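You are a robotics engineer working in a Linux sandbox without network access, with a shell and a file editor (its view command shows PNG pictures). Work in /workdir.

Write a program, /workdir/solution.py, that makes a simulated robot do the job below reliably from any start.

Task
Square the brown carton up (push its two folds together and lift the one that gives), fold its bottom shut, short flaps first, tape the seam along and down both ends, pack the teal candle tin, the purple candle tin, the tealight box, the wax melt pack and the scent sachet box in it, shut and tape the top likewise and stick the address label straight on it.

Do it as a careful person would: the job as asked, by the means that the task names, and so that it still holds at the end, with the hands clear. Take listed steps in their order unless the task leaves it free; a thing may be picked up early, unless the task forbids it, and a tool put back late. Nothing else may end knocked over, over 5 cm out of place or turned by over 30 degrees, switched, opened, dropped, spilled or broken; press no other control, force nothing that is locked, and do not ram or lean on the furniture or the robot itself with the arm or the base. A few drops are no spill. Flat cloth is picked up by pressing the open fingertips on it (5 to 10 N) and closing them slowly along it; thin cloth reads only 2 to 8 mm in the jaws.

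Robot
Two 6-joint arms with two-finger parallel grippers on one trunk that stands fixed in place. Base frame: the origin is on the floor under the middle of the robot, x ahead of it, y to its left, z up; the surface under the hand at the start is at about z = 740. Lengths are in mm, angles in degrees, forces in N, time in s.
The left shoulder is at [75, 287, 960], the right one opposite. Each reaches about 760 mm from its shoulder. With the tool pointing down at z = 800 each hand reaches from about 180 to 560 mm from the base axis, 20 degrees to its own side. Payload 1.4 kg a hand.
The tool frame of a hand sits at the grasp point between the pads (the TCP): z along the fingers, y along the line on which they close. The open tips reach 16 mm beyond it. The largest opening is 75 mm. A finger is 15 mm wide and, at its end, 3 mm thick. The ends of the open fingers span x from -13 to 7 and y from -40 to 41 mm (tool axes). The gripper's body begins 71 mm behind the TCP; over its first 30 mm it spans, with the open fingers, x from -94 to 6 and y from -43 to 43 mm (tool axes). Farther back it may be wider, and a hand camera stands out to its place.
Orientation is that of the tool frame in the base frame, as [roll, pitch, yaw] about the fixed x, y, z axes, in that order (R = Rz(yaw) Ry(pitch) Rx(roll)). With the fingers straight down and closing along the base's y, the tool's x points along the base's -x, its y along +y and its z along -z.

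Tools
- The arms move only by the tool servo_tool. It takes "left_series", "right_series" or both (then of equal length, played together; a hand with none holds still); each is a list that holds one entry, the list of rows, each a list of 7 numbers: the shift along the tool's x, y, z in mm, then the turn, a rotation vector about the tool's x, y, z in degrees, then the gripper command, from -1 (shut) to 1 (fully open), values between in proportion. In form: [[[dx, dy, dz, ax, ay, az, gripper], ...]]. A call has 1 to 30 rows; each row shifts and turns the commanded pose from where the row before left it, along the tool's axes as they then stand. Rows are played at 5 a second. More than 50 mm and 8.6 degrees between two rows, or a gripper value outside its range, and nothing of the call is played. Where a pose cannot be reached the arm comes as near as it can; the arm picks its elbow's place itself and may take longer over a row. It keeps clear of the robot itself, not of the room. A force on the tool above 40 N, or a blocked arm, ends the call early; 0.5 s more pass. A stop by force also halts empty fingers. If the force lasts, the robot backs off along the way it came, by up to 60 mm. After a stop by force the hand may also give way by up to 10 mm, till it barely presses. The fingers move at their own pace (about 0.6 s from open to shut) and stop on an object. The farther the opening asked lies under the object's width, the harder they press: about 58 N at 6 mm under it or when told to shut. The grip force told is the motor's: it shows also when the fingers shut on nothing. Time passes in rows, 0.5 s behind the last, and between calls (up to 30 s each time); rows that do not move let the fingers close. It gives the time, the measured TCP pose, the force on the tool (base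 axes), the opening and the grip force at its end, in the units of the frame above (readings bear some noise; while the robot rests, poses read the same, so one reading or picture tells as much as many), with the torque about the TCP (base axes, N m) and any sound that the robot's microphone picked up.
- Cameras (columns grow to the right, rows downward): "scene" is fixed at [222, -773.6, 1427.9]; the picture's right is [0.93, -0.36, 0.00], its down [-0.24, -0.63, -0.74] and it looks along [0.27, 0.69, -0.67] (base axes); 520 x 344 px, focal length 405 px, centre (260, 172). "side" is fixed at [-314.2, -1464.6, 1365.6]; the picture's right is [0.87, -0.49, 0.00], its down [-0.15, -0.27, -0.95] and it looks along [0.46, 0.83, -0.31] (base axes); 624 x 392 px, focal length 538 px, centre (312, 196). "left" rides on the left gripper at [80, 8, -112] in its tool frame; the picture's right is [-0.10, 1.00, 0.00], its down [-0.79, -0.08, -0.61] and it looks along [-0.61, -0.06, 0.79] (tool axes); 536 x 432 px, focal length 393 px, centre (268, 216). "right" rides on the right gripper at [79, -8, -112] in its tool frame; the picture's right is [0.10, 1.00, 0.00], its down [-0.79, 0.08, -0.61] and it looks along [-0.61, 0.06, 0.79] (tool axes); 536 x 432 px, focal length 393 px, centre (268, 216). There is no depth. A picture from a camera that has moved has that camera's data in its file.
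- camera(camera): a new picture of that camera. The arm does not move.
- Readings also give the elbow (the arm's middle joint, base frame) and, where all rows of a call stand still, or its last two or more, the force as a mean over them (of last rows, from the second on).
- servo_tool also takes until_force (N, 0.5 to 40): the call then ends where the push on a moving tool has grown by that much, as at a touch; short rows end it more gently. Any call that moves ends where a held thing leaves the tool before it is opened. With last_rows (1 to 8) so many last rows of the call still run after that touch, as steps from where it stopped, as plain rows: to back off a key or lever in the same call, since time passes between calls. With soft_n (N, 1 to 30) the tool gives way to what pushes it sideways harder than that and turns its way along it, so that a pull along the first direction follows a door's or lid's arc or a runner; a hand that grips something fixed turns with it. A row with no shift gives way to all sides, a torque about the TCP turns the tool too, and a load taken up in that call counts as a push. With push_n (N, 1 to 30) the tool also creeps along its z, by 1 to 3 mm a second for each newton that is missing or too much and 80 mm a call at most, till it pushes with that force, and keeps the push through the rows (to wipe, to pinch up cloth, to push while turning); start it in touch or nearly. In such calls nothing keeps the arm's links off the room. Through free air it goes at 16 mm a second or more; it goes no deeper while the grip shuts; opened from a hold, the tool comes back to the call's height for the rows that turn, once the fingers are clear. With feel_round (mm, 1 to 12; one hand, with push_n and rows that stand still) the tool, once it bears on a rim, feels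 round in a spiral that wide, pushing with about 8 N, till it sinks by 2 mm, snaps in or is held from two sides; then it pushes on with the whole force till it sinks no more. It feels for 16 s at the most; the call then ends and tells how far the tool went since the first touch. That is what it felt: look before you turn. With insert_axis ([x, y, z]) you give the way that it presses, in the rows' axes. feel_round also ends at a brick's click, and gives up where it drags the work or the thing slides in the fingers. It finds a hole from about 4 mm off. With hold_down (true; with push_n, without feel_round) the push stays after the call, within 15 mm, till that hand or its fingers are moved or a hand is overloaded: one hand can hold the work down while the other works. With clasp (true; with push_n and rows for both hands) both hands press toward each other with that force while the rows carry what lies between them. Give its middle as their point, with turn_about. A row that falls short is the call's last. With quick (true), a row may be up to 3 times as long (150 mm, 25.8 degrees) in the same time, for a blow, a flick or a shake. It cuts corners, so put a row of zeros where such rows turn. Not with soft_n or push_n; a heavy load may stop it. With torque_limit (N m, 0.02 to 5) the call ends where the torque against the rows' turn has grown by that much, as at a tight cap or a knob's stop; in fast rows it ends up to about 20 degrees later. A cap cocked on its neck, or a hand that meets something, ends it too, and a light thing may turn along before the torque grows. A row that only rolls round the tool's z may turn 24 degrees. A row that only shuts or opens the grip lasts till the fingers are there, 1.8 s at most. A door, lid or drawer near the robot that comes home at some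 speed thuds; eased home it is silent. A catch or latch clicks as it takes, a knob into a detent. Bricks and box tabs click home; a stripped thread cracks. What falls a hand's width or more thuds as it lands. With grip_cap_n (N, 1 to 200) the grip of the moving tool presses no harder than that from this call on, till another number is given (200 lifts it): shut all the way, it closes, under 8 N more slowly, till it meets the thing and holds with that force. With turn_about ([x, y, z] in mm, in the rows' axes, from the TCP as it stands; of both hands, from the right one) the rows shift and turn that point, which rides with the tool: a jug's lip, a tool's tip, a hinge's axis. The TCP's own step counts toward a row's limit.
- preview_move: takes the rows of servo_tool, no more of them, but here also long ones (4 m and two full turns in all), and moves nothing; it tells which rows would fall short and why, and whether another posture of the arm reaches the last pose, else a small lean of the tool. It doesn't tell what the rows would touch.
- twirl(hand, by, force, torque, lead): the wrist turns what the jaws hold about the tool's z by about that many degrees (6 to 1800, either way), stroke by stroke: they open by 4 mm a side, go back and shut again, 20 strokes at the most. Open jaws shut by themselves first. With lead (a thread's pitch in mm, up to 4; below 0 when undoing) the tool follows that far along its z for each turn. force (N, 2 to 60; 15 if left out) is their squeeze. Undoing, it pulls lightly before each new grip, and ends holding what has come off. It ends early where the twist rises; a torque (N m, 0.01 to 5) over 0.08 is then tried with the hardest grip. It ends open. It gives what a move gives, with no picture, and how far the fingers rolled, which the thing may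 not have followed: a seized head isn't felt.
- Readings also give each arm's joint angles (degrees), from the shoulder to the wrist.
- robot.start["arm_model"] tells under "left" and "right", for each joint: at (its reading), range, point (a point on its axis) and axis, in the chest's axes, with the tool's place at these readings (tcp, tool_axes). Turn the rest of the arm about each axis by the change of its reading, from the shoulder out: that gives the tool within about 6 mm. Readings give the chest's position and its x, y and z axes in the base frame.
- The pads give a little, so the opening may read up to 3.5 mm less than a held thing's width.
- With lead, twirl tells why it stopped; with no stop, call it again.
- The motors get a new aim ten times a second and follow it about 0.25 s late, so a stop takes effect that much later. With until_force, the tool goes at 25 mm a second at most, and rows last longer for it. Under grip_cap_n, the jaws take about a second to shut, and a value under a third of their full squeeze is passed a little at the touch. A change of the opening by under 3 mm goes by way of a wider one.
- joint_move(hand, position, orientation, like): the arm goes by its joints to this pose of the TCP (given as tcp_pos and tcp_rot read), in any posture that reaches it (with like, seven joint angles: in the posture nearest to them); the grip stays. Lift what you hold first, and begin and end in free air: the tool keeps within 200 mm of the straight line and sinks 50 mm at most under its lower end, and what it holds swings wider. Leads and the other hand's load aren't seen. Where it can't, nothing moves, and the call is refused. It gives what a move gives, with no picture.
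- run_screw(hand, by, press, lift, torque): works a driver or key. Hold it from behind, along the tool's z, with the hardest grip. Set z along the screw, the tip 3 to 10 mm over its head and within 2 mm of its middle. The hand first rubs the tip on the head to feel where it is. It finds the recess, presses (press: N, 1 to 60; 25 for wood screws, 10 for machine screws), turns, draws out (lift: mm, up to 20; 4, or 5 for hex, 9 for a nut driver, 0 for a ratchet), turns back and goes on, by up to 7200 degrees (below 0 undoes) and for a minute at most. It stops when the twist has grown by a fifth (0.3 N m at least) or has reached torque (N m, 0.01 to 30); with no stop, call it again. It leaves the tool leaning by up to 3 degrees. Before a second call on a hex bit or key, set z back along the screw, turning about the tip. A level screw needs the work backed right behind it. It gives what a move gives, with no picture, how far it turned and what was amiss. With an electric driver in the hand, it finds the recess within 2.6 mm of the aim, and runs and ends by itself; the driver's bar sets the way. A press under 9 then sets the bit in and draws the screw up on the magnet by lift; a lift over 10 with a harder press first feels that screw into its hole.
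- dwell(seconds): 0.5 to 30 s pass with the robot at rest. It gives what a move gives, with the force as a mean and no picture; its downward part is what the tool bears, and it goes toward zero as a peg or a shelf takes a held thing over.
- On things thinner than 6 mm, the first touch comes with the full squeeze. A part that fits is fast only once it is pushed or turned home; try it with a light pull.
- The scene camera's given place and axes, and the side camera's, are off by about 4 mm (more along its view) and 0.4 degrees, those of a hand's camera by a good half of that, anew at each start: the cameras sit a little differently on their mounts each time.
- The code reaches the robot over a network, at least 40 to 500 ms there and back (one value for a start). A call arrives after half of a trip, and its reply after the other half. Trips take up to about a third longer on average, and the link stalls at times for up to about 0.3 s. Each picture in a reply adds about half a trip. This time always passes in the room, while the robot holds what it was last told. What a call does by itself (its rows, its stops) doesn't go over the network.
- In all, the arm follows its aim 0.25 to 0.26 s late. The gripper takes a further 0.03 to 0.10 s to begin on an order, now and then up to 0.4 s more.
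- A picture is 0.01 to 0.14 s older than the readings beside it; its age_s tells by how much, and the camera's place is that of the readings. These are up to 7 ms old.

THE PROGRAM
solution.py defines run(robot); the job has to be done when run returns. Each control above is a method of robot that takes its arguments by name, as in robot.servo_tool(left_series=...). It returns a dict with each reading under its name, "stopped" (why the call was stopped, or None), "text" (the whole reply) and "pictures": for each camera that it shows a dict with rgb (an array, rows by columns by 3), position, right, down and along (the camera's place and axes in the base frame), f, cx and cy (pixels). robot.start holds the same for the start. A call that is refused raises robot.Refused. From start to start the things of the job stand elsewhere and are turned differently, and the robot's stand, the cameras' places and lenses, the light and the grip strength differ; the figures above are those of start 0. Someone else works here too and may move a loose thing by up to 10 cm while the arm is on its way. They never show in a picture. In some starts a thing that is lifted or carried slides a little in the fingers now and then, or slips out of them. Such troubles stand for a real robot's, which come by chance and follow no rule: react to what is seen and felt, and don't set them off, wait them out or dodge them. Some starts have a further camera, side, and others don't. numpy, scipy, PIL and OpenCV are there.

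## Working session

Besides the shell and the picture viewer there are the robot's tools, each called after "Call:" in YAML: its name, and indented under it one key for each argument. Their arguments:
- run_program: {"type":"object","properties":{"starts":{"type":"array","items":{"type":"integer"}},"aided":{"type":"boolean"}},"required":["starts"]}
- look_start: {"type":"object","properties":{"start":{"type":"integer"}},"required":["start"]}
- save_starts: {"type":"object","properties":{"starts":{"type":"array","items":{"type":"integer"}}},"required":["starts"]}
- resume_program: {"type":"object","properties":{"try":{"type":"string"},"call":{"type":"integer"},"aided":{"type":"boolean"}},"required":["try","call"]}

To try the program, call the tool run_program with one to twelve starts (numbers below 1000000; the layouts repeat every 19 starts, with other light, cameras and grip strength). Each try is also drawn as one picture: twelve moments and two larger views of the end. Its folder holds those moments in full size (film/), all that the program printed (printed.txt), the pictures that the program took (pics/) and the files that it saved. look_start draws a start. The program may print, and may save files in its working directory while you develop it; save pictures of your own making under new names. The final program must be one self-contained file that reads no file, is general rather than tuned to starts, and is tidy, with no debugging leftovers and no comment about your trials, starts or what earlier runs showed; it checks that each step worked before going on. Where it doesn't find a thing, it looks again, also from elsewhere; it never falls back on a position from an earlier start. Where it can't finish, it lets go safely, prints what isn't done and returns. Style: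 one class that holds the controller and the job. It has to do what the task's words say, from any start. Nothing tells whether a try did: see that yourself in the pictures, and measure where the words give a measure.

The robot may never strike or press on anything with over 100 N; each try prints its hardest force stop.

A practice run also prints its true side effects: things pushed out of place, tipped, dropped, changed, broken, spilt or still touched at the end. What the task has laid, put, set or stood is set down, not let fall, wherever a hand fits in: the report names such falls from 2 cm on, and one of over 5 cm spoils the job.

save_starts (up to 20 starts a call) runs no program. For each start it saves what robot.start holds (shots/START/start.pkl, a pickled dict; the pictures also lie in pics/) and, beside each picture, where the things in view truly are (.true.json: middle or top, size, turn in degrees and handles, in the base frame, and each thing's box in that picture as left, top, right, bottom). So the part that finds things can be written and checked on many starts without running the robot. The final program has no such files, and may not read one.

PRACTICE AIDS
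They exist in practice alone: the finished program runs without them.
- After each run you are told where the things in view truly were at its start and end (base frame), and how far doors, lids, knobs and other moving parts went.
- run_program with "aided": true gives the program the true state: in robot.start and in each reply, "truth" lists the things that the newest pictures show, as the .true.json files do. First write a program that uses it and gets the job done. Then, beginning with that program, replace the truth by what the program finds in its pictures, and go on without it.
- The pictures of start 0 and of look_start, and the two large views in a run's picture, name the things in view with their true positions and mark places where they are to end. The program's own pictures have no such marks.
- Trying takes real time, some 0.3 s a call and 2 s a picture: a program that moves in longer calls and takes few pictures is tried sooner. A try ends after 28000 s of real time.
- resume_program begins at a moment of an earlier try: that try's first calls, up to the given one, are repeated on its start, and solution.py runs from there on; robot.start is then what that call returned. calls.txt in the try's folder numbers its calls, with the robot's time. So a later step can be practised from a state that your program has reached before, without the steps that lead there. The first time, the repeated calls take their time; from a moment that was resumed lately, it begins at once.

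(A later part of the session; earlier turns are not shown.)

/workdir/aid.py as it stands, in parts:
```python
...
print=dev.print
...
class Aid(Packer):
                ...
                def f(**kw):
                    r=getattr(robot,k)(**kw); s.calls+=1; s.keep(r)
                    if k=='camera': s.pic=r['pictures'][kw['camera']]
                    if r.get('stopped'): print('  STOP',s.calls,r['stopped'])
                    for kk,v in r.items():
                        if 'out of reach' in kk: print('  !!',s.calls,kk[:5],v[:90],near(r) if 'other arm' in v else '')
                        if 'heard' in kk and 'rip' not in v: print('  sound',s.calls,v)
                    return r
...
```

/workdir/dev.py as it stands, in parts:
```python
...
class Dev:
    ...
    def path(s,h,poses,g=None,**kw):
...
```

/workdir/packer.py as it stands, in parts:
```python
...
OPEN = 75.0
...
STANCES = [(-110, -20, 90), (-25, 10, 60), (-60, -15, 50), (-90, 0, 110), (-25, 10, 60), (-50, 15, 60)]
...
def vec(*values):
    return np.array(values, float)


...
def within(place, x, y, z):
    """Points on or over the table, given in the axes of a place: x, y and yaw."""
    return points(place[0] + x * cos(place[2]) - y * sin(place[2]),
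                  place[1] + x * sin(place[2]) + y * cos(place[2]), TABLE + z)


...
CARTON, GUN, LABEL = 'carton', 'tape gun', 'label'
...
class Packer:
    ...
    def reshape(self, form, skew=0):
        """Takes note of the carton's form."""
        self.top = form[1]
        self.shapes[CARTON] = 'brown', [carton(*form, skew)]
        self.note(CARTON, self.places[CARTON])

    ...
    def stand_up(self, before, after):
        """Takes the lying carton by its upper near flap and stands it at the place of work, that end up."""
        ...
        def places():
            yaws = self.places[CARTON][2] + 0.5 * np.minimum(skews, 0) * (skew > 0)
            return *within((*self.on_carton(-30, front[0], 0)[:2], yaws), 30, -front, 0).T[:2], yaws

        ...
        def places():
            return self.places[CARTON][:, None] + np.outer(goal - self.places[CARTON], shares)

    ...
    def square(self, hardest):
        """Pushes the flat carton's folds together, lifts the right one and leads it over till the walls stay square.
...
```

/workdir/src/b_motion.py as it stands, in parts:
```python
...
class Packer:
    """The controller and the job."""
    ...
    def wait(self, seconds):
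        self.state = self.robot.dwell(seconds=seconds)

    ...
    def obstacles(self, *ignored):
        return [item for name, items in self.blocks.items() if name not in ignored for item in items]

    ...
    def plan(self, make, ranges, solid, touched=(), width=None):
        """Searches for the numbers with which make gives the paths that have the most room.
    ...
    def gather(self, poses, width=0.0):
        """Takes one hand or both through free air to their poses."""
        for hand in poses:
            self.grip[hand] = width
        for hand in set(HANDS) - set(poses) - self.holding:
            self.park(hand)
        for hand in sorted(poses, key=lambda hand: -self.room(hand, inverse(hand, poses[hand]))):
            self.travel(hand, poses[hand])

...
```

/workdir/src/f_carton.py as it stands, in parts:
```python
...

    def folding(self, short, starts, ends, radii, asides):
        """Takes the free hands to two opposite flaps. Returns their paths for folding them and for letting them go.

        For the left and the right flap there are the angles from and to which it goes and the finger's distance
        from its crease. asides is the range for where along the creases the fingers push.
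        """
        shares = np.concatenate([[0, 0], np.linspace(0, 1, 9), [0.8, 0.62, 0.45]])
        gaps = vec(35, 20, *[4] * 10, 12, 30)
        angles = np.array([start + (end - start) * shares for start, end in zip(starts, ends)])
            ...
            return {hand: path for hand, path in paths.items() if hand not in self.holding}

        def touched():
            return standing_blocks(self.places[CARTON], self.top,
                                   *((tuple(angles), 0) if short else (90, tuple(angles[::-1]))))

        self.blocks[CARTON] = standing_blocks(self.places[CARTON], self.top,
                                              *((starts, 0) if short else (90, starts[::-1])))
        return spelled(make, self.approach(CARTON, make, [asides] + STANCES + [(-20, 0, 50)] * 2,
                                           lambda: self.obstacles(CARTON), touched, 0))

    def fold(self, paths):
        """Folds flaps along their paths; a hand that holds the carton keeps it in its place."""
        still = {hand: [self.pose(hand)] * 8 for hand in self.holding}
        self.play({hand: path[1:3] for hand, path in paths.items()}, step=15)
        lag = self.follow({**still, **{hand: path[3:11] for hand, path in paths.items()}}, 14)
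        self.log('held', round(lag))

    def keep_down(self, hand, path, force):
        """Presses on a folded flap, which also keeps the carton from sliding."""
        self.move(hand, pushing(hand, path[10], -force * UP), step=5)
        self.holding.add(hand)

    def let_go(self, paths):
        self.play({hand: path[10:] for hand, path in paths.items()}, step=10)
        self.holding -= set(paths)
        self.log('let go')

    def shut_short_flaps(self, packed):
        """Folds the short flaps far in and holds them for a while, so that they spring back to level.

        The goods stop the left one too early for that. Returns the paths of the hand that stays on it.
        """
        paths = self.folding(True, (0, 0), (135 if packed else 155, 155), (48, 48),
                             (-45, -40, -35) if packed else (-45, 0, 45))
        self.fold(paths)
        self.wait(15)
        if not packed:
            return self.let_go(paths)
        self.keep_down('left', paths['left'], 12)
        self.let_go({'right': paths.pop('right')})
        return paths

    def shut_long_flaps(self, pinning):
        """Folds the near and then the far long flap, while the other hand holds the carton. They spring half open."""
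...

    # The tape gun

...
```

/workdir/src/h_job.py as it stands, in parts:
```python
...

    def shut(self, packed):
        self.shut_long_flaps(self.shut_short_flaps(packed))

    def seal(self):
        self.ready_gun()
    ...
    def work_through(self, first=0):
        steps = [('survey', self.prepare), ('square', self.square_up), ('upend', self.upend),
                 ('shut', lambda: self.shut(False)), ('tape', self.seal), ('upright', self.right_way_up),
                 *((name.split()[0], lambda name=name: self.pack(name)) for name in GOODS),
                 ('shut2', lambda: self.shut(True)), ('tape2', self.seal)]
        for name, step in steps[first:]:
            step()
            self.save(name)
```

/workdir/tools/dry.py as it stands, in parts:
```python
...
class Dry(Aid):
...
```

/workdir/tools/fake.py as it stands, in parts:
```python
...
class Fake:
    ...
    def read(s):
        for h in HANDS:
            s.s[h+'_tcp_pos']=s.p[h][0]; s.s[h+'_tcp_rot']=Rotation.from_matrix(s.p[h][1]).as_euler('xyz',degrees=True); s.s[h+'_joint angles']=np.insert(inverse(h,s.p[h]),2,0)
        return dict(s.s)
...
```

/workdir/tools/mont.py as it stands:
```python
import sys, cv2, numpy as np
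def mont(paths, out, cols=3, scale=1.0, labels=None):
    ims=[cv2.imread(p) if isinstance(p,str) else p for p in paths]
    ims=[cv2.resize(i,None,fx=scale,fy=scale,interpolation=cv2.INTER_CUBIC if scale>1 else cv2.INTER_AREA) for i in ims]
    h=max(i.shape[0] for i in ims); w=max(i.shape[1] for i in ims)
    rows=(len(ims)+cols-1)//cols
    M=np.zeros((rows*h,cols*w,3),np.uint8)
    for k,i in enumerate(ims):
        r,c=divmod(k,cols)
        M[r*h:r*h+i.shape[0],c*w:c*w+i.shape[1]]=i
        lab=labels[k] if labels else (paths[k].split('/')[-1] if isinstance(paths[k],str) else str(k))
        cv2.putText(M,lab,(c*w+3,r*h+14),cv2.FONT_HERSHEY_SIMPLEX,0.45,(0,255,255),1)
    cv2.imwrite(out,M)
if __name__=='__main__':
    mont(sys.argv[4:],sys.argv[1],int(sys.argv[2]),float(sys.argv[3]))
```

```bash
cd /workdir; cat src/a_sight.py aid.py; cat solution.py
```

```text
def prism(length, width, low, high, middle=(0, 0)):
    """The corners of an upright box."""
    return np.array([[middle[0] + x * length / 2, middle[1] + y * width / 2, z]
                     for x in (-1, 1) for y in (-1, 1) for z in (low, high)])


def drum(radius, low, high, middle=(0, 0)):
    """Points round the two rims of an upright cylinder."""
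    return np.array([[middle[0] + radius * cos(angle), middle[1] + radius * sin(angle), z]
                     for angle in range(0, 360, 15) for z in (low, high)])


def carton(across, top, long, skew):
    """The corners of the squared carton, with the long flaps on its walls folded in by an angle and its ends skew."""
    corners = prism(2 * HALF_LONG, across, 0, top)
    if long < 90:
        corners = np.vstack([corners, prism(2 * HALF_LONG, across - 2 * FLAP * sin(long), top, top + FLAP * cos(long))])
    return corners @ np.array([[1, 0, 0], [sin(skew), cos(skew), 0], [0, 0, 1]])


def placed(parts, place):
    """The parts of a thing that stands on the table at place: x, y and yaw."""
    return [part @ rz(place[2]).T + vec(place[0], place[1], TABLE) for part in parts]


def corrected(pose, error):
    """A pose turned and shifted in its own axes."""
    return pose[0] + pose[1] @ error[3:], pose[1] @ Rotation.from_rotvec(error[:3], degrees=True).as_matrix()


def true_pose(hand, pose, error):
    """Where a tool truly is that reads this pose, given the errors of its six joints and of its mount."""
    joints = inverse(hand, pose)
    return corrected(forward(hand, joints + error[:6])[0], error[6:]) if slack(joints) > -90 else pose


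def read_pose(hand, pose, error):
    """What a tool reads that truly has this pose."""
    joints = inverse(hand, corrected(pose, -error[6:]))
    return forward(hand, joints - error[:6])[0] if slack(joints) > -90 else pose


def true_camera(view, error):
    """The pose of a view's camera, given the error of its arm or of its mount."""
    if view.name not in HANDS:
        return corrected(view.stated, error)
    pos, rot = true_pose(view.name, view.tool, error)
    change = rot @ view.tool[1].T
    return pos + change @ (view.stated[0] - view.tool[0]), change @ view.stated[1]


def project(view, spots):
    """Where points show in a view, as columns and rows."""
    local = (spots - view.camera[0]) @ view.camera[1]
    return view.centre + view.focus * local[..., :2] / np.maximum(local[..., 2:], 10.0)


def cast(view, pixels, height):
    """Where the rays of these pixels come to a height."""
    pos, rot = view.camera
    rays = np.concatenate([(pixels - view.centre) / view.focus, np.ones(pixels.shape[:-1] + (1,))], -1) @ rot.T
    return pos + rays * (height - pos[2]) / np.minimum(rays[..., 2:], -1e-3)


def sample(view, image, spots):
    """The values of an image at points of the room; nan where they are hidden or out of view."""
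    columns, rows = np.moveaxis(np.round(project(view, spots)).astype(int), -1, 0)
    inside = (columns >= 0) & (columns < image.shape[1]) & (rows >= 0) & (rows < image.shape[0])
    columns, rows = columns * inside, rows * inside
    return np.where(inside & (view.clear[rows, columns] > 1), image[rows, columns], np.nan)


def brightening(views, lines, normals):
    """How much brighter the table is on one side of lines than on the other."""
    near, far = (np.array([sample(view, view.hsv[..., 2], lines + side * normals) for view in views])
                 for side in (1, -1))
    seen = np.isfinite(near + far)
    rise = np.where(seen, np.clip((near - far) / (near + far + 0.1), -0.12, 0.12), 0)
    return rise.sum((0, -1)) / (seen.sum((0, -1)) + 20)


def coloured(view, colour):
    """The mask of the pixels that have one of the COLOURS."""
    (first, last), (pale, strong), (dark, bright) = COLOURS[colour]
    hue, saturation, value = np.moveaxis(view.hsv, -1, 0)
    return (((hue - first) % 360 <= last - first) & (saturation >= pale) & (saturation <= strong)
            & (value >= dark) & (value <= bright))


def contours_of(mask):
    return sorted(cv2.findContours(mask, cv2.RETR_EXTERNAL, cv2.CHAIN_APPROX_NONE)[0], key=len)[::-1]


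def mend(mask):
    """Joins the pieces that a label and glare leave of a round thing."""
    pieces = [contour[:, 0] for contour in contours_of(mask)[:12] if len(contour) > 8]
    for piece in pieces:
        centre, radius = cv2.minEnclosingCircle(piece)
        near = [other for other in pieces if np.linalg.norm(other - centre, axis=1).min() < 1.2 * radius
                and len(other) > len(piece) / 8]
        cv2.fillConvexPoly(mask, cv2.convexHull(np.vstack(near + [piece])), 1)


def patches(view, colour):
    """A colour's mask without holes, and its patches' outlines but for the stretches that are hidden."""
    if colour not in view.patches:
        mask = np.uint8(coloured(view, colour) & (view.clear > 0))
        mask = cv2.morphologyEx(mask, cv2.MORPH_OPEN, np.ones((2, 2)), anchor=(0, 0))
        mask = cv2.morphologyEx(np.roll(mask, (1, 1), (0, 1)), cv2.MORPH_CLOSE, np.ones((3, 3)))
        if colour in GLOSSY:
            mend(mask)
        contours = contours_of(mask)
        cv2.drawContours(mask, contours, -1, 1, cv2.FILLED)
        outlines = [spots[view.clear[spots[:, 1], spots[:, 0]] > 3] for spots in (c[:, 0] for c in contours)]
        view.patches[colour] = mask, [spots[::len(spots) // 150 + 1] for spots in outlines if len(spots) > 12]
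    return view.patches[colour]


def outside(pixels, spots):
    """How far pixels lie outside the convex hull of points; below 0 within it."""
    corners = spots[cv2.convexHull(np.float32(spots), returnPoints=False)[:, 0]]
    edges = np.roll(corners, -1, 0) - corners
    normals = edges[:, ::-1] * (1, -1) / (np.linalg.norm(edges, axis=1)[:, None] + 1e-9)
    return (pixels @ normals.T - (corners * normals).sum(1)).max(1)


def misfit(view, pixels, parts):
    """How far the pixels of a patch's rim lie from the outline of a thing made of convex parts."""
    return np.min([outside(pixels, project(view, part)) for part in parts], 0) + 1.0


def magnification(view, parts):
    """Pixels to the mm."""
    return view.focus / max((parts[0].mean(0) - view.camera[0]) @ view.camera[1][:, 2], 60.0)


def rim(view, colour, parts, gate):
    """The pixels of a colour's outlines that lie within gate mm of a thing's outline."""
    pixels = np.vstack(patches(view, colour)[1] + [np.zeros((0, 2))])
    return pixels[np.abs(misfit(view, pixels, parts)) < gate * magnification(view, parts) + 1.5]


def refine(residuals, numbers, expected, spread, rounds):
    """The numbers that make the residuals (pixels) small but for strays, and keep near what is expected."""
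    numbers = np.array(numbers, float)
    for _ in range(rounds):
        errors = residuals(numbers)
        slopes = np.array([residuals(numbers + step) - errors for step in 0.02 * np.eye(len(numbers))]) / 0.02
        weights = 1 / (1 + (errors / (1 + 2 * np.median(np.abs(errors)) if len(errors) else 1)) ** 2)
        pull = 1 / np.broadcast_to(spread, len(numbers)) ** 2
        step = np.linalg.solve(slopes * weights @ slopes.T + np.diag(pull),
                               slopes * weights @ errors + pull * (numbers - expected))
        numbers -= step
        if np.abs(step).max() < 0.1:
            break
    return numbers


def fit(views, colour, shape, guess, gates=(30, 10, 4)):
    """The numbers, near a guess, for which shape gives the parts that match a colour's outlines."""
    numbers = guess
    for gate in gates:
        rims = [(view, rim(view, colour, shape(numbers), gate)) for view in views]

        def residuals(trial):
            parts = shape(trial)
            return np.concatenate([misfit(view, pixels, parts) for view, pixels in rims])

        numbers = refine(residuals, numbers, guess, 6.0, 5)
    return numbers


def match(views, colour, parts):
    """How well a thing agrees with a colour along its outline (1 at best), and the share of that which is seen."""
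    inner, outer, share = [], [], 0.0
    for view in views:
        size = magnification(view, parts)
        outlines = [project(view, part) for part in parts]
        ring = []
        for spots in outlines:
            corners = spots[cv2.convexHull(np.float32(spots), returnPoints=False)[:, 0]]
            closed = np.vstack([corners, corners[:1]])
            run = np.concatenate([[0], np.cumsum(np.linalg.norm(np.diff(closed, axis=0), axis=1))])
            stops = np.linspace(0, run[-1], 61)
            ring.append(np.stack([np.interp(stops, run, closed[:, k]) for k in (0, 1)], -1))
        middles = np.vstack([(spots[1:] + spots[:-1]) / 2 for spots in ring])
        steps = np.vstack([np.diff(spots, axis=0) for spots in ring])
        normals = steps[:, ::-1] * (1, -1) / (np.linalg.norm(steps, axis=1)[:, None] + 1e-9) * (1.5 + 3 * size)
        bare = np.min([outside(middles + normals, spots) for spots in outlines], 0) > 0
        columns, rows = np.round(np.stack([middles - normals, middles + normals])[:, bare]).astype(int).transpose(2, 0, 1)
        height, width = view.clear.shape
        columns, rows = np.clip(columns, 0, width - 1), np.clip(rows, 0, height - 1)
        seen = (view.clear[rows, columns] > 1).all(0)
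        within, without = patches(view, colour)[0][rows, columns][:, seen]
        inner += list(within)
        outer += list(without)
        share += seen.mean()
    return (np.mean(np.array(inner) > np.array(outer)) if inner else 0.0), share


def cover(view, colour, parts):
    """The share of a thing's inside that shows its colour; what is hidden counts half."""
    mask = patches(view, colour)[0]
    return np.mean([np.nan_to_num(sample(view, mask, (part + part.mean(0)) / 2), nan=0.5).mean() for part in parts])


def search(view, colour, parts):
    """The places at which a thing matches a patch of its colour in a view, each with a mark for the match."""
    found = []
    for pixels in patches(view, colour)[1][:6]:
        guesses = []
        for part in parts:
            middle = part.mean(0)
            spots = cast(view, pixels, TABLE + middle[2])
            centre = (spots.min(0) + spots.max(0)) / 2
            span = np.ptp(spots, axis=0).max() / np.ptp(part, axis=0).max()
            if 0.3 < span < 3 and 120 < centre[0] < 900 and -850 < centre[1] < 560:
                yaws = range(-180, 180, 10) if len(parts) > 1 else range(-90, 90, 15) if len(part) < 24 else [0]
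                shifts = (-45, 0, 45) if np.ptp(part[:, 0]) > 300 else [0]
                guesses += [vec(*(centre - rz(yaw) @ middle)[:2], yaw) + (x, y, 0)
                            for yaw in yaws for x in shifts for y in shifts]

        def cost(place):
            there = placed(parts, place)
            errors = np.abs(misfit(view, pixels, there)) / magnification(view, there)
            return np.minimum(errors, 30).mean() - 30 * cover(view, colour, there)

        if guesses:
            place = fit([view], colour, lambda place: placed(parts, place), min(guesses, key=cost), (30, 12, 5))
            agreed, share = match([view], colour, placed(parts, place))
            if agreed > 0.6 and share > 0.3:
                found.append((place, (agreed - 0.6) / 0.4 * share))
    return found


def consensus(views, colour, parts, behind):
    """The (view, place) finds of a thing that agree with each other, the most telling one first.

    What lies at a greater x than behind is no part of the job.
    """
    found = [(view, *find) for view in views for find in search(view, colour, parts) if find[0][0] < behind]
    if not found:
        return []
    spots = np.array([place[:2] for _, place, _ in found])
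    marks = vec(*[mark for *_, mark in found]) ** 2
    gaps = np.linalg.norm(spots[:, None] - spots, axis=-1)
    best = found[(marks * (1 + 3 * np.exp(-(gaps / 45) ** 2) @ marks)).argmax()][1]
    period = 360 if len(parts) > 1 else 180 if len(parts[0]) < 24 else 1
    agreeing = {}
    for view, place, mark in sorted(found, key=lambda find: (find[1] is not best, -find[2])):
        if np.linalg.norm((place - best)[:2]) < 60 and abs(wrap(place[2] - best[2], period)) < 15:
            agreeing.setdefault(id(view), (view, place))
    return list(agreeing.values())


# Each thing's colour and its convex parts
TEAL, PURPLE, TEALIGHTS, WAX, SACHET = ('teal candle tin', 'purple candle tin', 'tealight box', 'wax melt pack',
                                        'scent sachet box')
CARTON, GUN, LABEL = 'carton', 'tape gun', 'label'
GOODS = (TEAL, PURPLE, TEALIGHTS, WAX, SACHET)
SHAPES = {TEAL: ('teal', [drum(26, 0, 38)]), PURPLE: ('purple', [drum(26, 0, 38)]),
          TEALIGHTS: ('yellow', [prism(82, 42, 0, 36)]), WAX: ('pink', [prism(90, 46, 0, 24)]),
          SACHET: ('green', [prism(60, 40, 0, 22)]), CARTON: ('brown', [prism(362, 250, 0, 9)]),
          GUN: ('red', [drum(37, 50, 52, (35, 8)), prism(131, 21, 12, 41, (-91, -18))]),
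          LABEL: ('white', [prism(102, 62, 74, 75)])}
# The room that things take up, where that is more than their colour shows
BULK = {GUN: [prism(116, 116, 0, 58, (35, 8)), prism(131, 24, 0, 42, (-91, -18)), prism(110, 70, 0, 54, (112, -32))],
        LABEL: [prism(122, 120, 0, 75, (35, 0)), prism(100, 60, 72, 77)]}
LOOKOUTS = [('left', (330, 300)), ('left', (560, 300)), ('left', (700, 120)), ('right', (640, -80)),
            ('right', (330, -30)), ('right', (560, -620)), ('right', (350, -620)), ('right', (450, -300))]
# The goods' slots: along and across the carton, over the table, and how far the hand leans there
SLOTS = {TEAL: (-32, 32, 8, 16), PURPLE: (25, 32, 8, 16), TEALIGHTS: (-46, -33, 8, -6), WAX: (47, -32, 8, -6),
         SACHET: (-13, 28, 45, 6)}


def packing_grip(name):
    """The pitch and the offset of the grip with which the hand gets one of the goods into its slot."""
    return -15, abs(SLOTS[name][0]) - 25
"development wrapper: truth, logging, saved state"
import sys,os,builtins,pickle,traceback,time
sys.path.insert(0,'/workdir')
from packer import *
import packer,dev
from dev import f0,f1,ypr
np.set_printoptions(precision=1,suppress=True,linewidth=170)
print=dev.print
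def draw(v,sets,colour=(0,255,0)):
    im=v.rgb[:,:,::-1].copy(); im[v.clear==0]//=2
    for parts in sets:
        for part in parts:
            if ((part-v.camera[0])@v.camera[1])[:,2].min()>10: cv2.polylines(im,[cv2.convexHull(np.int32(np.round(project(v,part)*16)))],True,colour,1,cv2.LINE_AA,4)
    return im[::-1,::-1].copy() if v.name in HANDS else im
def near(r):
    H=[]
    for h in HANDS:
        pose=(vec(*r[h+'_tcp_pos']),Rotation.from_euler('xyz',r[h+'_tcp_rot'],degrees=True).as_matrix()); H.append(hull(h,inverse(h,pose),r[h+'_grip_width']))
    (a,ra),(b,rb)=H; D=np.linalg.norm(a[:,None]-b,axis=-1)-ra[:,None]-rb; i,j=np.unravel_index(D.argmin(),D.shape)
    open('/workdir/view/meets.txt','a').write(repr([r[h+k] for h in HANDS for k in('_tcp_pos','_tcp_rot','_grip_width')])+'\n')
    return f'gap {D.min():.0f} balls {i-len(a)},{j-len(b)}'
class Aid(Packer):
    def __init__(s,robot):
        s.T={}; s.calls=0; s.views=[]; s.last=[]
        class R:
            start=robot.start; Refused=robot.Refused
            def __getattr__(_,k):
                def f(**kw):
                    r=getattr(robot,k)(**kw); s.calls+=1; s.keep(r)
                    if k=='camera': s.pic=r['pictures'][kw['camera']]
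                    if r.get('stopped'): print('  STOP',s.calls,r['stopped'])
                    for kk,v in r.items():
                        if 'out of reach' in kk: print('  !!',s.calls,kk[:5],v[:90],near(r) if 'other arm' in v else '')
                        if 'heard' in kk and 'rip' not in v: print('  sound',s.calls,v)
                    return r
                return f
        super().__init__(R()); s.keep(robot.start)
    def keep(s,r):
        if r.get('truth'):
            s.last=r['truth']
            for t in r['truth']:
                n=t['name']
                if n=='candle tin':
                    d=[(np.linalg.norm(np.subtract(s.T[k]['centre'],t['centre']))+abs(wrap(s.T[k]['yaw']-t['yaw']))*.2 if k in s.T else 45,k) for k in('tin0','tin1')]; n=min(d)[1]
                s.T[n]=t
    def cam(s,c):
        try: return s.robot.camera(camera=c)
        except s.robot.Refused: pass
    def look(s,c):
        v=super().look(c); v.rgb=s.pic['rgb']; v.call=s.calls; s.views.append(v); return v
    def dump(s,tag):
        "pickles the views taken since the last dump"
        for v in s.views: v.patches={}
        pickle.dump((s.views,s.fields()),open(f'{tag}.views','wb')); s.views=[]
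    def fields(s): return {k:v for k,v in s.__dict__.items() if k not in('robot','views','pic')}
    def save(s,tag):
        pickle.dump(s.fields(),open(f'{tag}.state','wb')); print('#####',tag,'call',s.calls,'t',s.state['time_s'])
    def load(s,path): s.__dict__.update(pickle.load(open('/workdir/runs/'+path+'.state','rb')))
    def tr(s):
        o=[]
        W={t['name'].split()[2]:t for t in s.last if t['name'].endswith(' wall')}
        if VERB[0] and W and not any(t['name']=='brown carton' for t in s.last):
            n,t=list(W.items())[0]; o.append(f"{n}{f0(t['centre'])}a{np.degrees(np.arcsin(abs(t['axis'][2]))):.0f}")
        for t in s.last:
            n=t['name']
            if n=='brown carton': o.append(f"C{f0(t['centre'])}y{t['yaw']:.0f}t{t['tilt']}")
            elif GOODSLOG[0] and n in('candle tin',TEALIGHTS,WAX,SACHET) and CARTON in s.places and np.linalg.norm(t['centre'][:2]-s.places[CARTON][:2])<130:
                C=s.T.get('brown carton inside'); pl=vec(*C['top'][:2],C['yaw']) if C else s.places[CARTON]
                o.append(n[0]+f0((vec(*t['centre'])-within(pl,0,0,0))@rz(pl[2]))+f"y{wrap(t['yaw']-pl[2],180):.0f}t{t.get('tilt')}")
            elif n=='red tape gun' and t['centre'][2]>775: o.append(f"G{f0(t['centre'])}t{t['tilt']}")
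            elif 'moves' in t and 'carton' in n and abs(t['now'])>3: o.append(''.join(w[0] for w in n.replace('back','k').split()[2:])+f"={t['now']:.0f}")
        return ' '.join(sorted(o))
    def log(s,tag,*a):
        print(s.calls,tag,*a,*[h[0].upper()+f0(s.tip(h))+f0(s.force(h)) for h in HANDS if abs(s.tip(h)[1])<540 or s.tip(h)[0]>130],s.tr())
def main(f):
    def run(robot):
        try: f(robot)
        except Exception: print(traceback.format_exc(limit=-5)); builtins.print('EXC')
    return run
def why(p,hand,path,solid,touched=(),width=0,other=None):
    q=inverse(hand,(np.array([x[0] for x in path]),np.array([x[1] for x in path]))); c,r=p.hull(hand,q,width)
    o=[f'{hand} slack {slack(q).min():.0f}@{slack(q).argmin()} q{q[slack(q).argmin()].round()}']
    names={id(b):n for n,B in p.blocks.items() for b in B}
    for nm,B,k0 in (('solid',solid,0),('touched',touched,len(r)-BEHIND)):
        if not len(B) or np.isnan(q).any(): continue
        D=np.array([[clearance(c[:,k:k+1],r[k:k+1],[b]) for k in range(k0,len(r))] for b in B]); i=np.unravel_index(D.argmin(),D.shape)
        o.append(f'{nm} {D.min():.0f} {names.get(id(B[i[0]]),i[0])} ball {i[1]+k0-len(r)} moment {i[2]}')
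    q2=p.joints(OTHER[hand])[None] if other is None else inverse(OTHER[hand],(np.array([x[0] for x in other]),np.array([x[1] for x in other])))
    g=spacing((c,r),p.hull(OTHER[hand],q2,None if other is None else width)); o.append(f'gap {g.min():.0f}@{g.argmin()}')
    return '; '.join(o)
def _plan(s,make,ranges,solid,touched=(),width=None,*a,**k):
    t=time.process_time(); x,mark=Packer.plan(s,make,ranges,solid,touched,width,*a,**k); who=make.__qualname__.split('.')[1]
    if who not in('peek','carrying') or mark<0.6: print(s.calls,'plan',who,f'{mark:.2f}',x.round(),f'{time.process_time()-t:.1f}s')
    if mark<0.4:
        paths=spelled(make,x)
        for h in paths: print('    why',why(s,h,paths[h],solid,touched,width,paths.get(OTHER[h])))
    return x,mark
Aid.plan=_plan
def _spot(s,name,views):
    b=s.places.get(name); ok=Packer.spot(s,name,views); c,parts=s.shapes[name]
    if ok:
        pl=s.places[name]; a,sh=match(views,c,placed(parts,pl))
        print(s.calls,'spot',name,f0(pl),'moved',None if b is None else f0(pl-b),f'{a:.2f} {sh:.2f}','err',s.err(name))
    else: print(s.calls,'spot',name,'FAILED')
    for v in views:
        if hasattr(v,'rgb'): cv2.imwrite(f'v{v.call:03d}_{v.name}.jpg',draw(v,[placed(parts,s.places[name])] if name in s.places else []))
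    return ok
Aid.spot=_spot
def _err(s,name):
    pl=s.places[name]
    if 'tin' in name: T=[t for k,t in s.T.items() if k.startswith('tin')]; t=min(T,key=lambda t:np.linalg.norm(t['centre'][:2]-pl[:2])) if T else None
    else: t=s.T.get({CARTON:'brown carton',GUN:'red tape gun',LABEL:'address label'}.get(name,name))
    if t is None: return None
    c=vec(*t['centre']); y=t['yaw']+90*(name==LABEL)
    if name==CARTON:
        if s.shapes[name][1][0][:,2].max()<20:
            if t not in s.last: return '?'
            c=c+rz(y)@vec(78.5,-2,0)
        else:
            W={t['name'].split()[2]:t for t in s.last if t['name'].endswith(' wall')}
            if 'left' in W and 'right' in W: a,b=(vec(*W[k]['centre']) for k in('left','right')); c=(a+b)/2; y=heading(b-a)
            elif 'back' in W and t in s.last: c=(c+W['back']['centre'])/2
            else: return '?'
    return f0([*(pl[:2]-c[:2]),0 if 'tin' in name else wrap(pl[2]-y,180)])
Aid.err=_err
def resume(robot,path):
    r=robot.dwell(seconds=0.5); robot.start.update(r); p=Aid(robot); st=p.state; p.load(path); p.state=st; p.calls+=1; p.aim={h:true_pose(h,p.command[h],p.error[h]) for h in HANDS} if 'aim' not in pickle.load(open('/workdir/runs/'+path+'.state','rb')) else p.aim; return p
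VERB=[0]; GOODSLOG=[0]
def _play(s,paths,*a,**k):
    if VERB[0]==2 and len(paths)==2 and len(paths['left'])>3:
        for goals in zip(*paths.values()):
            r=_play(s,{h:[g] for h,g in zip(paths,goals)},*a,**k)
        return r
    r=Packer.play(s,paths,*a,**k)
    if VERB[0]: print('   ',s.calls,*[h[0].upper()+f0(s.tip(h))+'lag'+f1(s.lag(h))+f0(s.force(h)) for h in paths],s.tr())
    return r
Aid.play=_play
import sys; sys.path.insert(0,'/workdir')
from aid import *
@main
def run(robot):
    p=resume(robot,'074_start1/upend')
    paths=p.folding(True,(0,0),(155,155),(48,48),(-45,0,45))
    R=rz(p.places[CARTON][2])
    def st():
        print(*[h[0]+f0((p.tip(h)-p.on_carton(0,0,0))@R)+f1(p.effort(h)@R) for h in HANDS],p.tr())
    p.play({h:x[1:3] for h,x in paths.items()},step=15); st(); p.cam('left'); p.cam('right')
    for k in range(3,7):
        for _ in range(2):
            p.follow({h:x[k:k+1] for h,x in paths.items()},14,1); st()
        if k==3: p.cam('left'); p.cam('right')
```

```bash
cd /workdir; cat tools/dry.py tools/t.py tools/s.sh tools/v.sh tools/build.sh; nproc; free -g | head -2; ls runs | tail -12; cat runs/075*/log.txt | cut -c1-220 | tail -30
```

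```text
"plans on a saved state with the kinematic stand-in"
import sys; sys.path.insert(0,'/workdir'); sys.path.insert(0,'/workdir/tools')
import aid,dev,builtins
from aid import *
from fake import Fake
aid.print=print=builtins.print
class Dry(Aid):
        st=pickle.load(open('/workdir/runs/'+path+'.state','rb'))
        r=Fake(17,dict(st['command'])); Packer.__init__(s,r); s.__dict__.update(st); s.state=r.start; s.state['stopped']=None; r.s['stopped']=None
    def look(s,c): return None
    def spot(s,n,v): return True
    def log(s,*a): pass
    def cam(s,c): pass
    def feel(s,steps,count,give): return {h:s.tip(h)+(17 if np.abs(steps[h][2])<1 else 9)*steps[h]/np.linalg.norm(steps[h]) for h in steps}
import sys; sys.path.insert(0,'/workdir/tools')
from dry import *
p=Dry('071_start17/upright')
p.width=lambda h: p.grip[h] if p.grip[h] else p.size(n)[1]
for n in GOODS: p.pack(n)
#!/bin/bash
# usage: s.sh run [n]: the steps that each start got through, and the last lines of its log
for d in /workdir/runs/$1_*; do echo "== $(basename $d): $(grep '^#####' $d/log.txt | awk '{printf "%s@%s ",$2,$4}')"
grep -v -E '^ +[~^]+$|^$|^    [a-z]|^Traceback' $d/log.txt | sed -E 's/ [LR]\([^)]*\)\([^)]*\)//g; s/np.float64//g; s/^  File .*line ([0-9]+), in/  @/; s/the force on the tool changed.*/force/' | awk '/^  @/{printf "%s",$0; next}{print}' | tail -${2:-4} | cut -c1-${3:-190}; done
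#!/bin/bash
# usage: v.sh run_startS from to [width]: log lines between two call numbers
awk -v a=$2 -v b=$3 '{n=$1; if($1=="STOP"||$1=="!!"||$1=="sound")n=$2; if(n ~ /^[0-9]+$/)c=n+0; if(c>=a&&c<=b)print}' /workdir/runs/$1/log.txt | grep -v -E "^ +[~^]+$|^$|^    [a-z]+[.( ][^wlr]|^Traceback|^  File|FAILED|levels" | sed -E "s/np.float64//g; s/the force on the tool changed.*/force/; ${POS:-s/ [LR]\([^)]*\)\([^)]*\)//g}; s/ +/ /g" | cut -c1-${4:-170}
#!/bin/bash
cd /workdir; cat src/[a-y]_*.py > packer.py
2
               total        used        free      shared  buff/cache   available
Mem:               3           0           3           0           0           3
068_start17
069_start17
070_start17
071_start17
072_start17
073_start17
074_start0
074_start1
074_start3
074_start4
074_start7
075_start1
137 plan folding 0.43 [  4. -37.  28.  -6.  13.  33.   8.  27.  10.] 1.1s
140 spot carton (389 -198 -65) moved (-3 1 -1) 0.95 0.62 err (7 -3 -0)
l(-110 -4 42)(-1.9 -0.2 2.6) r(112 -3 46)(-0.4 0.5 -1.9) C(310 -224 866)y-65t90 kw=95 lw=85 rw=85
l(-102 -3 39)(0.9 -0.5 1.9) r(104 -1 44)(-2.8 0.1 -2.2) C(310 -223 866)y-65t90 kw=97 lbf=8 lw=83 rbf=9 rw=83
l(-99 -3 40)(1.9 -0.9 2.8) r(102 -1 43)(-4.7 -1.4 -0.4) C(309 -223 866)y-65t90 kw=98 lbf=10 lw=82 rbf=10 rw=82
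l(-85 -5 36)(4.3 -0.6 0.8) r(86 -1 39)(-6.3 -1.4 -1.9) C(309 -222 866)y-65t90 kw=98 lbf=27 lw=82 rbf=30 rw=82
l(-84 -5 35)(5.3 -0.4 0.7) r(82 -2 39)(-6.9 -2.2 -1.7) C(309 -222 866)y-65t90 kw=98 lbf=29 lw=82 rbf=34 rw=82
l(-70 -5 27)(6.5 -0.3 -1.0) r(66 -3 28)(-6.3 -1.6 -3.9) C(310 -223 866)y-65t90 fbf=-4 kbf=-7 kw=97 lbf=47 lw=83 rbf=56 rw=83
l(-69 -4 26)(6.7 -0.4 -1.1) r(66 -4 27)(-5.7 -1.6 -4.8) C(311 -223 866)y-65t90 fbf=-4 kbf=-7 kw=97 lbf=48 lw=83 rbf=57 rw=83
l(-52 -3 16)(4.8 -0.8 -2.2) r(56 -7 10)(-4.4 -0.5 -5.9) C(314 -228 866)y-66t90 kbf=-3 kw=93 lbf=69 lw=87 rbf=80 rw=87
l(-51 -3 16)(2.6 -0.9 -3.1) r(56 -7 10)(-3.1 0.3 -6.5) C(314 -228 866)y-66t90 kbf=-3 kw=93 lbf=70 lw=87 rbf=80 rw=87
```

```bash
cd /workdir; python tools/lay.py 2>&1 | head -30; cat tools/vw.py; grep -h "plan folding" runs/074*/log.txt
```

```text
0 cam (222 -773 1427) cart(469 -276 -90) tape(501 -584 24) labe(563 68 -2) teal(451 22 11) wax (431 267 -58) scen(311 -8 -95) (322 179) (620 -54)
1 cam (4 -747 1588) cart(403 -242 -69) labe(553 -14 -30) teal(344 69 -67) wax (256 222 -105) scen(466 188 -145) (433 64) (584 137)
2 cam (83 -830 1491) labe(466 10 0) teal(497 -110 -101) wax (379 208 -154) scen(230 93 160) (361 0) (392 83)
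3 cam (212 -1146 1671) cart(315 -273 -103) tape(378 -592 14) labe(408 43 2) teal(321 30 119) wax (260 268 -99) scen(470 159 -96) (203 81) (323 153)
4 cam (133 -751 1443) cart(409 -213 -83) labe(616 110 0) teal(471 39 -153) wax (498 151 86) scen(598 215 3) (600 313) (682 -23)
5 cam (79 447 1656) cart(488 -352 -65) tape(619 -646 2) labe(603 8 -3) teal(380 -17 123) wax (415 96 -93) scen(516 105 50) (479 -50) (374 222)
6 cam (127 -751 1466) cart(368 -189 -81) labe(575 28 18) teal(418 120 -86) wax (321 178 166) scen(493 245 130) (275 85) (393 316)
7 cam (50 341 1715) cart(526 -332 -72) tape(555 -617 26) labe(691 -37 24) teal(492 -45 -58) wax (751 139 -56) scen(617 195 -44) (579 43) (469 71)
8 cam (281 -817 1462) cart(463 -236 -96) tape(476 -504 24) labe(600 90 -26) teal(452 130 -43) wax (630 242 -130) scen(510 219 -8) (335 19) (444 324)
9 cam (32 -676 1960) cart(334 -226 -85) tape(484 -563 27) labe(586 162 -8) teal(387 107 85) wax (412 224 83) scen(397 337 -169) (482 55) (619 -39)
10 cam (-47 -1194 1926) cart(478 -173 -92) labe(655 173 -31) teal(473 101 103) wax (558 201 87) scen(385 169 -153) (380 279) (554 394)
11 cam (-229 -644 1928) cart(424 -220 -123) labe(516 110 0) teal(432 309 -101) wax (538 231 -24) scen(255 154 80) (301 254) (277 49)
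12 cam (155 617 1673) cart(414 -149 -102) tape(565 -497 0) labe(592 104 0) teal(436 209 96) wax (335 241 2) scen(550 281 -16) (444 102) (323 333)
13 cam (63 -820 1442) labe(611 42 -8) teal(327 -3 46) wax (429 202 -166) scen(589 201 57) (467 68) (310 189)
14 cam (-10 355 1767) cart(443 -388 -59) tape(495 -622 11) labe(566 -66 10) teal(369 125 148) wax (336 30 4) scen(562 -214 -70) (467 -19) (298 -95)
15 cam (-268 688 2264) cart(386 -244 -61) labe(548 -41 2) teal(304 9 46) wax (543 140 146) scen(240 149 168) (445 243) (330 120)
16 cam (339 537 1726) cart(476 -312 -99) labe(705 -1 -23) teal(465 17 -87) wax (639 165 175) scen(605 58 131) (580 -56) (412 159)
17 cam (243 -1111 1777) cart(521 -353 -90) labe(666 -40 0) teal(378 59 87) wax (459 -36 -107) scen(629 112 145) (574 -93) (519 170)
18 cam (216 -728 1515) cart(406 -263 -78) labe(475 99 -18) teal(266 140 94) wax (308 250 126) scen(411 284 141) (363 43) (592 -39)
"rebuilds a view from a run's picture"
import sys,json,glob,pickle; sys.path.insert(0,'/workdir')
from aid import *
import builtins; print=builtins.print
def load(run,state,call):
    st=pickle.load(open(f'/workdir/runs/{run}/{state}.state','rb'))
    cams=[int(l.split()[0]) for l in open(f'/workdir/runs/{run}/calls.txt') if 'camera' in l]
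    F=sorted(glob.glob(f'/workdir/runs/{run}/pics/*.png'))[-len(cams):]
    f=F[cams.index(call)]; return st,f
def scene(run,state,call):
    st,f=load(run,state,call); j=json.load(open(f[:-3]+'json')); j=j.get('camera',j) if isinstance(j.get('camera'),dict) else j
    j['rgb']=cv2.imread(f)[:,:,::-1].copy()
    p=Packer.__new__(Packer); p.__dict__.update(st)
    p.robot=SimpleNamespace(camera=lambda camera:{'pictures':{camera:j}})
    v=p.look('scene'); v.rgb=j['rgb']; return p,v
219 plan folding 0.42 [  1. -39.  27.  -5.  36.  35.   7.  24.   6.] 1.2s
222 plan folding 0.42 [ 9. -2. 19. -6. 19. 31. 11. 18. 10.] 1.3s
247 plan folding 0.95 [-17.  19.  -9. -60. -15.  27.   3. -15.  18.] 0.3s
263 plan folding 1.00 [ 62.  13.  17. -29. -19.   8.  17.   4.  -0.] 0.2s
136 plan folding 0.43 [  4. -37.  28.  -6.  13.  33.   8.  27.  10.] 1.0s
160 plan folding 0.87 [ 23. -18.  38. -60.   3.  23.  15.   9.  10.] 1.0s
133 plan folding 0.47 [  7. -47.  25.   0.  23.  32.  11.  28.  13.] 1.0s
157 plan folding 0.93 [ -1. -36.  55. -46.  -6.  23.  24.  37. -16.] 0.3s
173 plan folding 1.00 [ 57.  -0.  26. -38.   1.   9.   6.   5.  -2.] 0.2s
153 plan folding 0.36 [  8. -34.  25. -12.  22.  31.   5.  26.  -2.] 1.2s
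179 plan folding 0.93 [ -2.  24. -17. -60. -37.   3.  16.  23.   8.] 0.3s
```

```bash
cd /workdir; python - <<'E'
import re
s=open('src/f_carton.py').read()
s=s.replace("def folding(self, short, starts, ends, radii, asides):","def folding(self, short, starts, ends, radii, asides, stances=STANCES):")
s=s.replace("""[asides] + STANCES + [(-20, 0, 50)] * 2,
                                           lambda: self.obstacles(CARTON), touched, 0))""","""[asides, *stances] + [(-20, 10, 70)] * 2,
                                           lambda: self.obstacles(CARTON), touched, None))""")
a=s.index("    def shut_short_flaps"); b=s.index("    # The tape gun")
s=s[:a]+'''    def shut_bottom(self):
        """Folds the short flaps far in and holds them, so that they spring back to level, and then the long ones.

        The left hand is open at first: its two fingers keep the loose walls square.
        """
        yaw = self.places[CARTON][2]
        self.grip.update(left=OPEN, right=0)
        paths = self.folding(True, (0, 0), (155, 155), (48, 48), (-15, 0, 15),
                             [(yaw - 1, yaw, yaw + 1), (0, 25, 60), (-1, 0, 1), *STANCES[3:]])
        self.fold(paths)
        self.wait(15)
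        self.let_go(paths)
        self.grip['left'] = 0
        paths = self.folding(False, (0, 0), (90, 90), (50, 50), (-45, 0, 45))
        self.fold(paths)
        self.wait(8)
        self.let_go(paths)
        self.reshape((153, self.top, 50))

    def shut_top(self):
        """Folds the flaps over the goods. These stop the left short flap early, so it is held till a long one is on it."""
        self.grip.update(left=0, right=0)
        short = self.folding(True, (0, 0), (135, 155), (48, 48), (-45, -40, -35))
        self.fold(short)
        self.wait(15)
        self.keep_down('left', short['left'], 12)
        self.let_go({'right': short.pop('right')})
        near = self.folding(False, (0, 0), (0, 90), (42, 62), (-45, 0, 45))
        self.fold(near)
        self.keep_down('right', near['right'], 13)
        self.let_go(short)
        far = self.folding(False, (0, 90), (90, 90), (60, 60), (0, 55, 75))
        self.fold(far)
        self.wait(8)
        self.let_go({**near, **far})
        self.reshape((153, self.top, 50))

'''+s[b:]
open('src/f_carton.py','w').write(s)
s=open('src/h_job.py').read()
s=s.replace('''    def shut(self, packed):
        self.shut_long_flaps(self.shut_short_flaps(packed))

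''','').replace("lambda: self.shut(False)","self.shut_bottom").replace("lambda: self.shut(True)","self.shut_top")
open('src/h_job.py','w').write(s)
s=open('src/b_motion.py').read()
s=s.replace("""        for hand in poses:
            self.grip[hand] = width
""","""        if width is not None:
            self.grip.update(dict.fromkeys(poses, width))
""")
open('src/b_motion.py','w').write(s)
E
tools/build.sh; sed -i 's/def why(p,hand,path,solid,touched=(),width=0/def why(p,hand,path,solid,touched=(),width=None/' aid.py
cat > tools/t.py <<'E'
import sys; sys.path.insert(0,'/workdir/tools')
from dry import *
for s in (0,1,4,7):
    p=Dry(f'074_start{s}/upend'); print(s,p.places[CARTON]); p.shut_bottom()
E
python tools/t.py
cat > tools/map.py <<'E'
import sys; sys.path.insert(0,'/workdir/tools')
from dry import *
class M(Exception): pass
def mark(p,f,full=False):
    def ap(name,make,ranges,solid,touched,width,cameras=()):
        raise M(Packer.plan(p,make,ranges,solid(),touched(),width))
    p.approach=ap
    try: f()
    except M as e: return e.args[0] if full else e.args[0][1]
if __name__=='__main__':
  p=Dry('074_start3/survey'); print(p.front,p.places)
  for k in list(p.blocks):
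    if k not in('table','robot'): del p.blocks[k]
  for yaw in(-100,-90,-80,-70):
    print('yaw',yaw)
    for x in(270,310,350,390,430):
        o=[]
        for y in(-340,-300,-260,-220,-180):
            p.places[CARTON]=vec(x,y,yaw); o.append(mark(p,lambda:p.square(25)))
        print(x,*[f'{m:5.2f}' for m in o])
E
python tools/map.py
```

```text
0 [ 413.9 -107.8  -41.4]
219 plan folding 0.38 [ -1. -41.  22.  -0.  42.  36.   6.  12.   8.] 1.2s
    why left slack 22@12 q[50. 38. 64. 57. 93.  8.]; solid 82 robot ball -1 moment 11; touched 6 1 ball -41 moment 10; gap 15@12
    why right slack 15@0 q[  4.  32.  57.  68.  61. -33.]; solid 92 robot ball -1 moment 0; touched 4 5 ball -13 moment 9; gap 15@12
219 plan folding 1.00 [  1. -11.  25. -45.   6.  27.  40.  22.   7.] 0.3s
1 [ 392.2 -199.1  -64.1]
136 plan folding 0.48 [  7. -64.  35.  -0.  21.  33.   7.  35.  11.] 1.2s
136 plan folding 0.99 [ 12.  19. -11. -59.  25.  30.  27.  16.  17.] 0.5s
4 [ 418.1 -125.2  -56.3]
133 plan folding 0.49 [  1. -56.  29.  -0.  26.  35.  15.  34.  26.] 1.1s
133 plan folding 1.00 [ 15. -25.  44. -49. -15.  26.  16.  21. -15.] 0.3s
7 [ 457.6 -116.3  -58.9]
153 plan folding 0.44 [  3. -59.  38.   0.  21.  34.  11.  39.  15.] 1.0s
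153 plan folding 0.91 [  1.  21.  -2. -60.   7.  24.   5.  14.  22.] 0.6s
176.0 {'teal candle tin': array([201.7,  80.2,  12.6]), 'purple candle tin': array([321. , 150.6,  -3.9]), 'tealight box': array([317.8,  28.5, -61.9]), 'wax melt pack': array([258.1, 265.2,  80.9]), 'scent sachet box': array([466.7, 157. , -94.2]), 'carton': array([ 316.2, -271.8, -102.3]), 'tape gun': array([ 381.8, -589.9,   15.2]), 'label': array([404.6,  39.9,   0.4])}
yaw -100
270  1.00  1.00  1.00  0.75 -0.13
310  1.00  1.00  1.00  1.00 -0.14
350  1.00  1.00  1.00  1.00  0.45
390  1.00  1.00  1.00  1.00  0.99
430  1.00  0.98  1.00  1.00  0.99
yaw -90
270  0.75  0.75  0.75  0.75  0.75
310  1.00  1.00  1.00  1.00  1.00
350  1.00  1.00  1.00  1.00  1.00
390  1.00  1.00  1.00  1.00  1.00
430  1.00  1.00  1.00  0.99  1.00
yaw -80
270 -1.77 -1.78 -1.81 -2.45 -2.45
310  0.03  0.03  0.03  0.04  0.03
350  1.00  1.00  1.00  1.00  1.00
390  1.00  1.00  1.00  1.00  1.00
430  0.98  0.99  1.00  1.00  1.00
yaw -70
270 -2.45 -2.45 -2.45 -2.45 -2.45
310 -2.10 -2.10 -2.45 -2.59 -2.45
350 -0.36 -0.36 -0.37 -0.37 -0.37
390 -4.78  1.00  1.00  1.00  1.00
430 -4.92  0.48  1.00  1.00  1.00
```

```bash
cd /workdir; cat > tools/t.py <<'E'
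import sys; sys.path.insert(0,'/workdir/tools')
from map import *
p=Dry('074_start3/survey'); print(p.work)
for k in list(p.blocks):
    if k not in('table','robot'): del p.blocks[k]
p.work=vec(400,-180,-60)
for yaw in(-100,-90,-80,-70):
    print('yaw',yaw)
    for x in(290,320,350,390,430):
        o=[]
        for y in(-340,-300,-260,-220,-180):
            p.places[CARTON]=vec(*within((x,y,yaw),-76,0,0)[:2],yaw); p.reshape(TUBE); o.append(mark(p,lambda:p.stand_up(TUBE,UPENDED)))
        print(x,*[f'{m:5.2f}' for m in o])
E
python tools/t.py; grep -h -A2 "plan stand_up" runs/074*/log.txt | cut -c1-200
```

```text
[ 395.  -230.   -68.5]
yaw -100
290  0.00  0.01  0.02  0.06 -0.02
320  0.85  0.72  0.54  0.47 -0.04
350  1.00  1.00  1.00  0.61  0.04
390  1.00  1.00  1.00  0.80  0.22
430  1.00  1.00  1.00  0.95  0.53
yaw -90
290 -0.01 -0.02 -0.03 -0.05 -0.05
320  0.15  0.06  0.05  0.05  0.06
350  0.85  0.84  0.83  0.83  0.61
390  1.00  1.00  1.00  1.00  0.67
430  1.00  1.00  1.00  1.00  0.86
yaw -80
290 -1.18 -0.94 -0.68 -0.86 -1.23
320 -0.18 -0.06 -0.04 -0.05 -0.08
350 -0.02  0.39  0.39  0.39  0.39
390  0.93  0.99  1.00  1.00  1.00
430  1.00  1.00  1.00  1.00  1.00
yaw -70
290 -2.70 -2.07 -1.80 -1.56 -1.96
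320 -2.58 -1.27 -0.68 -0.25 -0.45
350 -1.25 -0.54 -0.00  0.35  0.35
390 -0.99  0.86  1.00  1.00  1.00
430  1.00  1.00  1.00  1.00  1.00
199 plan stand_up 0.55 [-2. 41.] 0.3s
203 spot carton (346 -144 -85) moved (3 -21 -0) 1.00 1.00 err (-1 1 -1)
203 plan stand_up 0.63 [-1. 41.] 0.4s
205 spot carton (346 -144 -85) moved (-0 -0 0) 1.00 0.98 err (-1 1 -1)
207 pinched 2.8 L(261 -161 909)(0 0 2) C(346 -145 743)y-84t1 kbf=-14 kw=91 lw=89 rw=89
--
117 plan stand_up 0.37 [-20.  48.] 0.3s
    why left slack 9@0 q[ 94.  16. 151. -60. 137. -63.]; solid 6 robot ball -35 moment 1; touched 22 0 ball -41 moment 4; gap -36@8
121 spot carton (336 -107 -84) moved (5 15 3) 0.94 0.60 err (12 0 2)
--
114 plan stand_up 1.00 [-12.  41.] 0.1s
118 spot carton (391 -146 -89) moved (2 -19 -0) 1.00 1.00 err (-2 -1 -0)
118 plan stand_up 1.00 [-13.  41.] 0.1s
120 spot carton (391 -145 -88) moved (0 0 0) 0.98 0.97 err (-2 -0 -0)
122 pinched 2.5 L(302 -146 912)(0 0 1) C(393 -144 743)y-88t1 kbf=-14 kw=91 lw=89 rw=89
--
135 plan stand_up 1.00 [-19.  47.] 0.1s
139 spot carton (419 -147 -84) moved (3 -22 -0) 1.00 0.88 err (-8 0 -0)
139 plan stand_up 1.00 [-19.  47.] 0.1s
141 spot carton (419 -147 -84) moved (0 -0 0) 1.00 0.83 err (-8 -0 0)
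143 pinched 2.8 L(329 -152 911)(0 1 1) C(426 -147 743)y-84t1 kbf=-13 kw=91 lw=89
```

```bash
cd /workdir; ls shots | head -30; ls shots/3 shots/3/pics 2>/dev/null; python tools/mont.py view/a.png 3 0.9 $(for s in 2 3 18 6 14 11; do ls shots/$s/pics/*scene.png 2>/dev/null | head -1; done)
```

```text
0
1
10
11
12
13
14
15
16
17
18
2
3
4
5
6
7
8
9
shots/3:
pics
start.pkl

shots/3/pics:
000_left.json
000_left.png
000_left.true.json
000_right.json
000_right.png
000_right.true.json
000_scene.json
000_scene.png
000_scene.true.json
000_side.json
000_side.png
000_side.true.json
```

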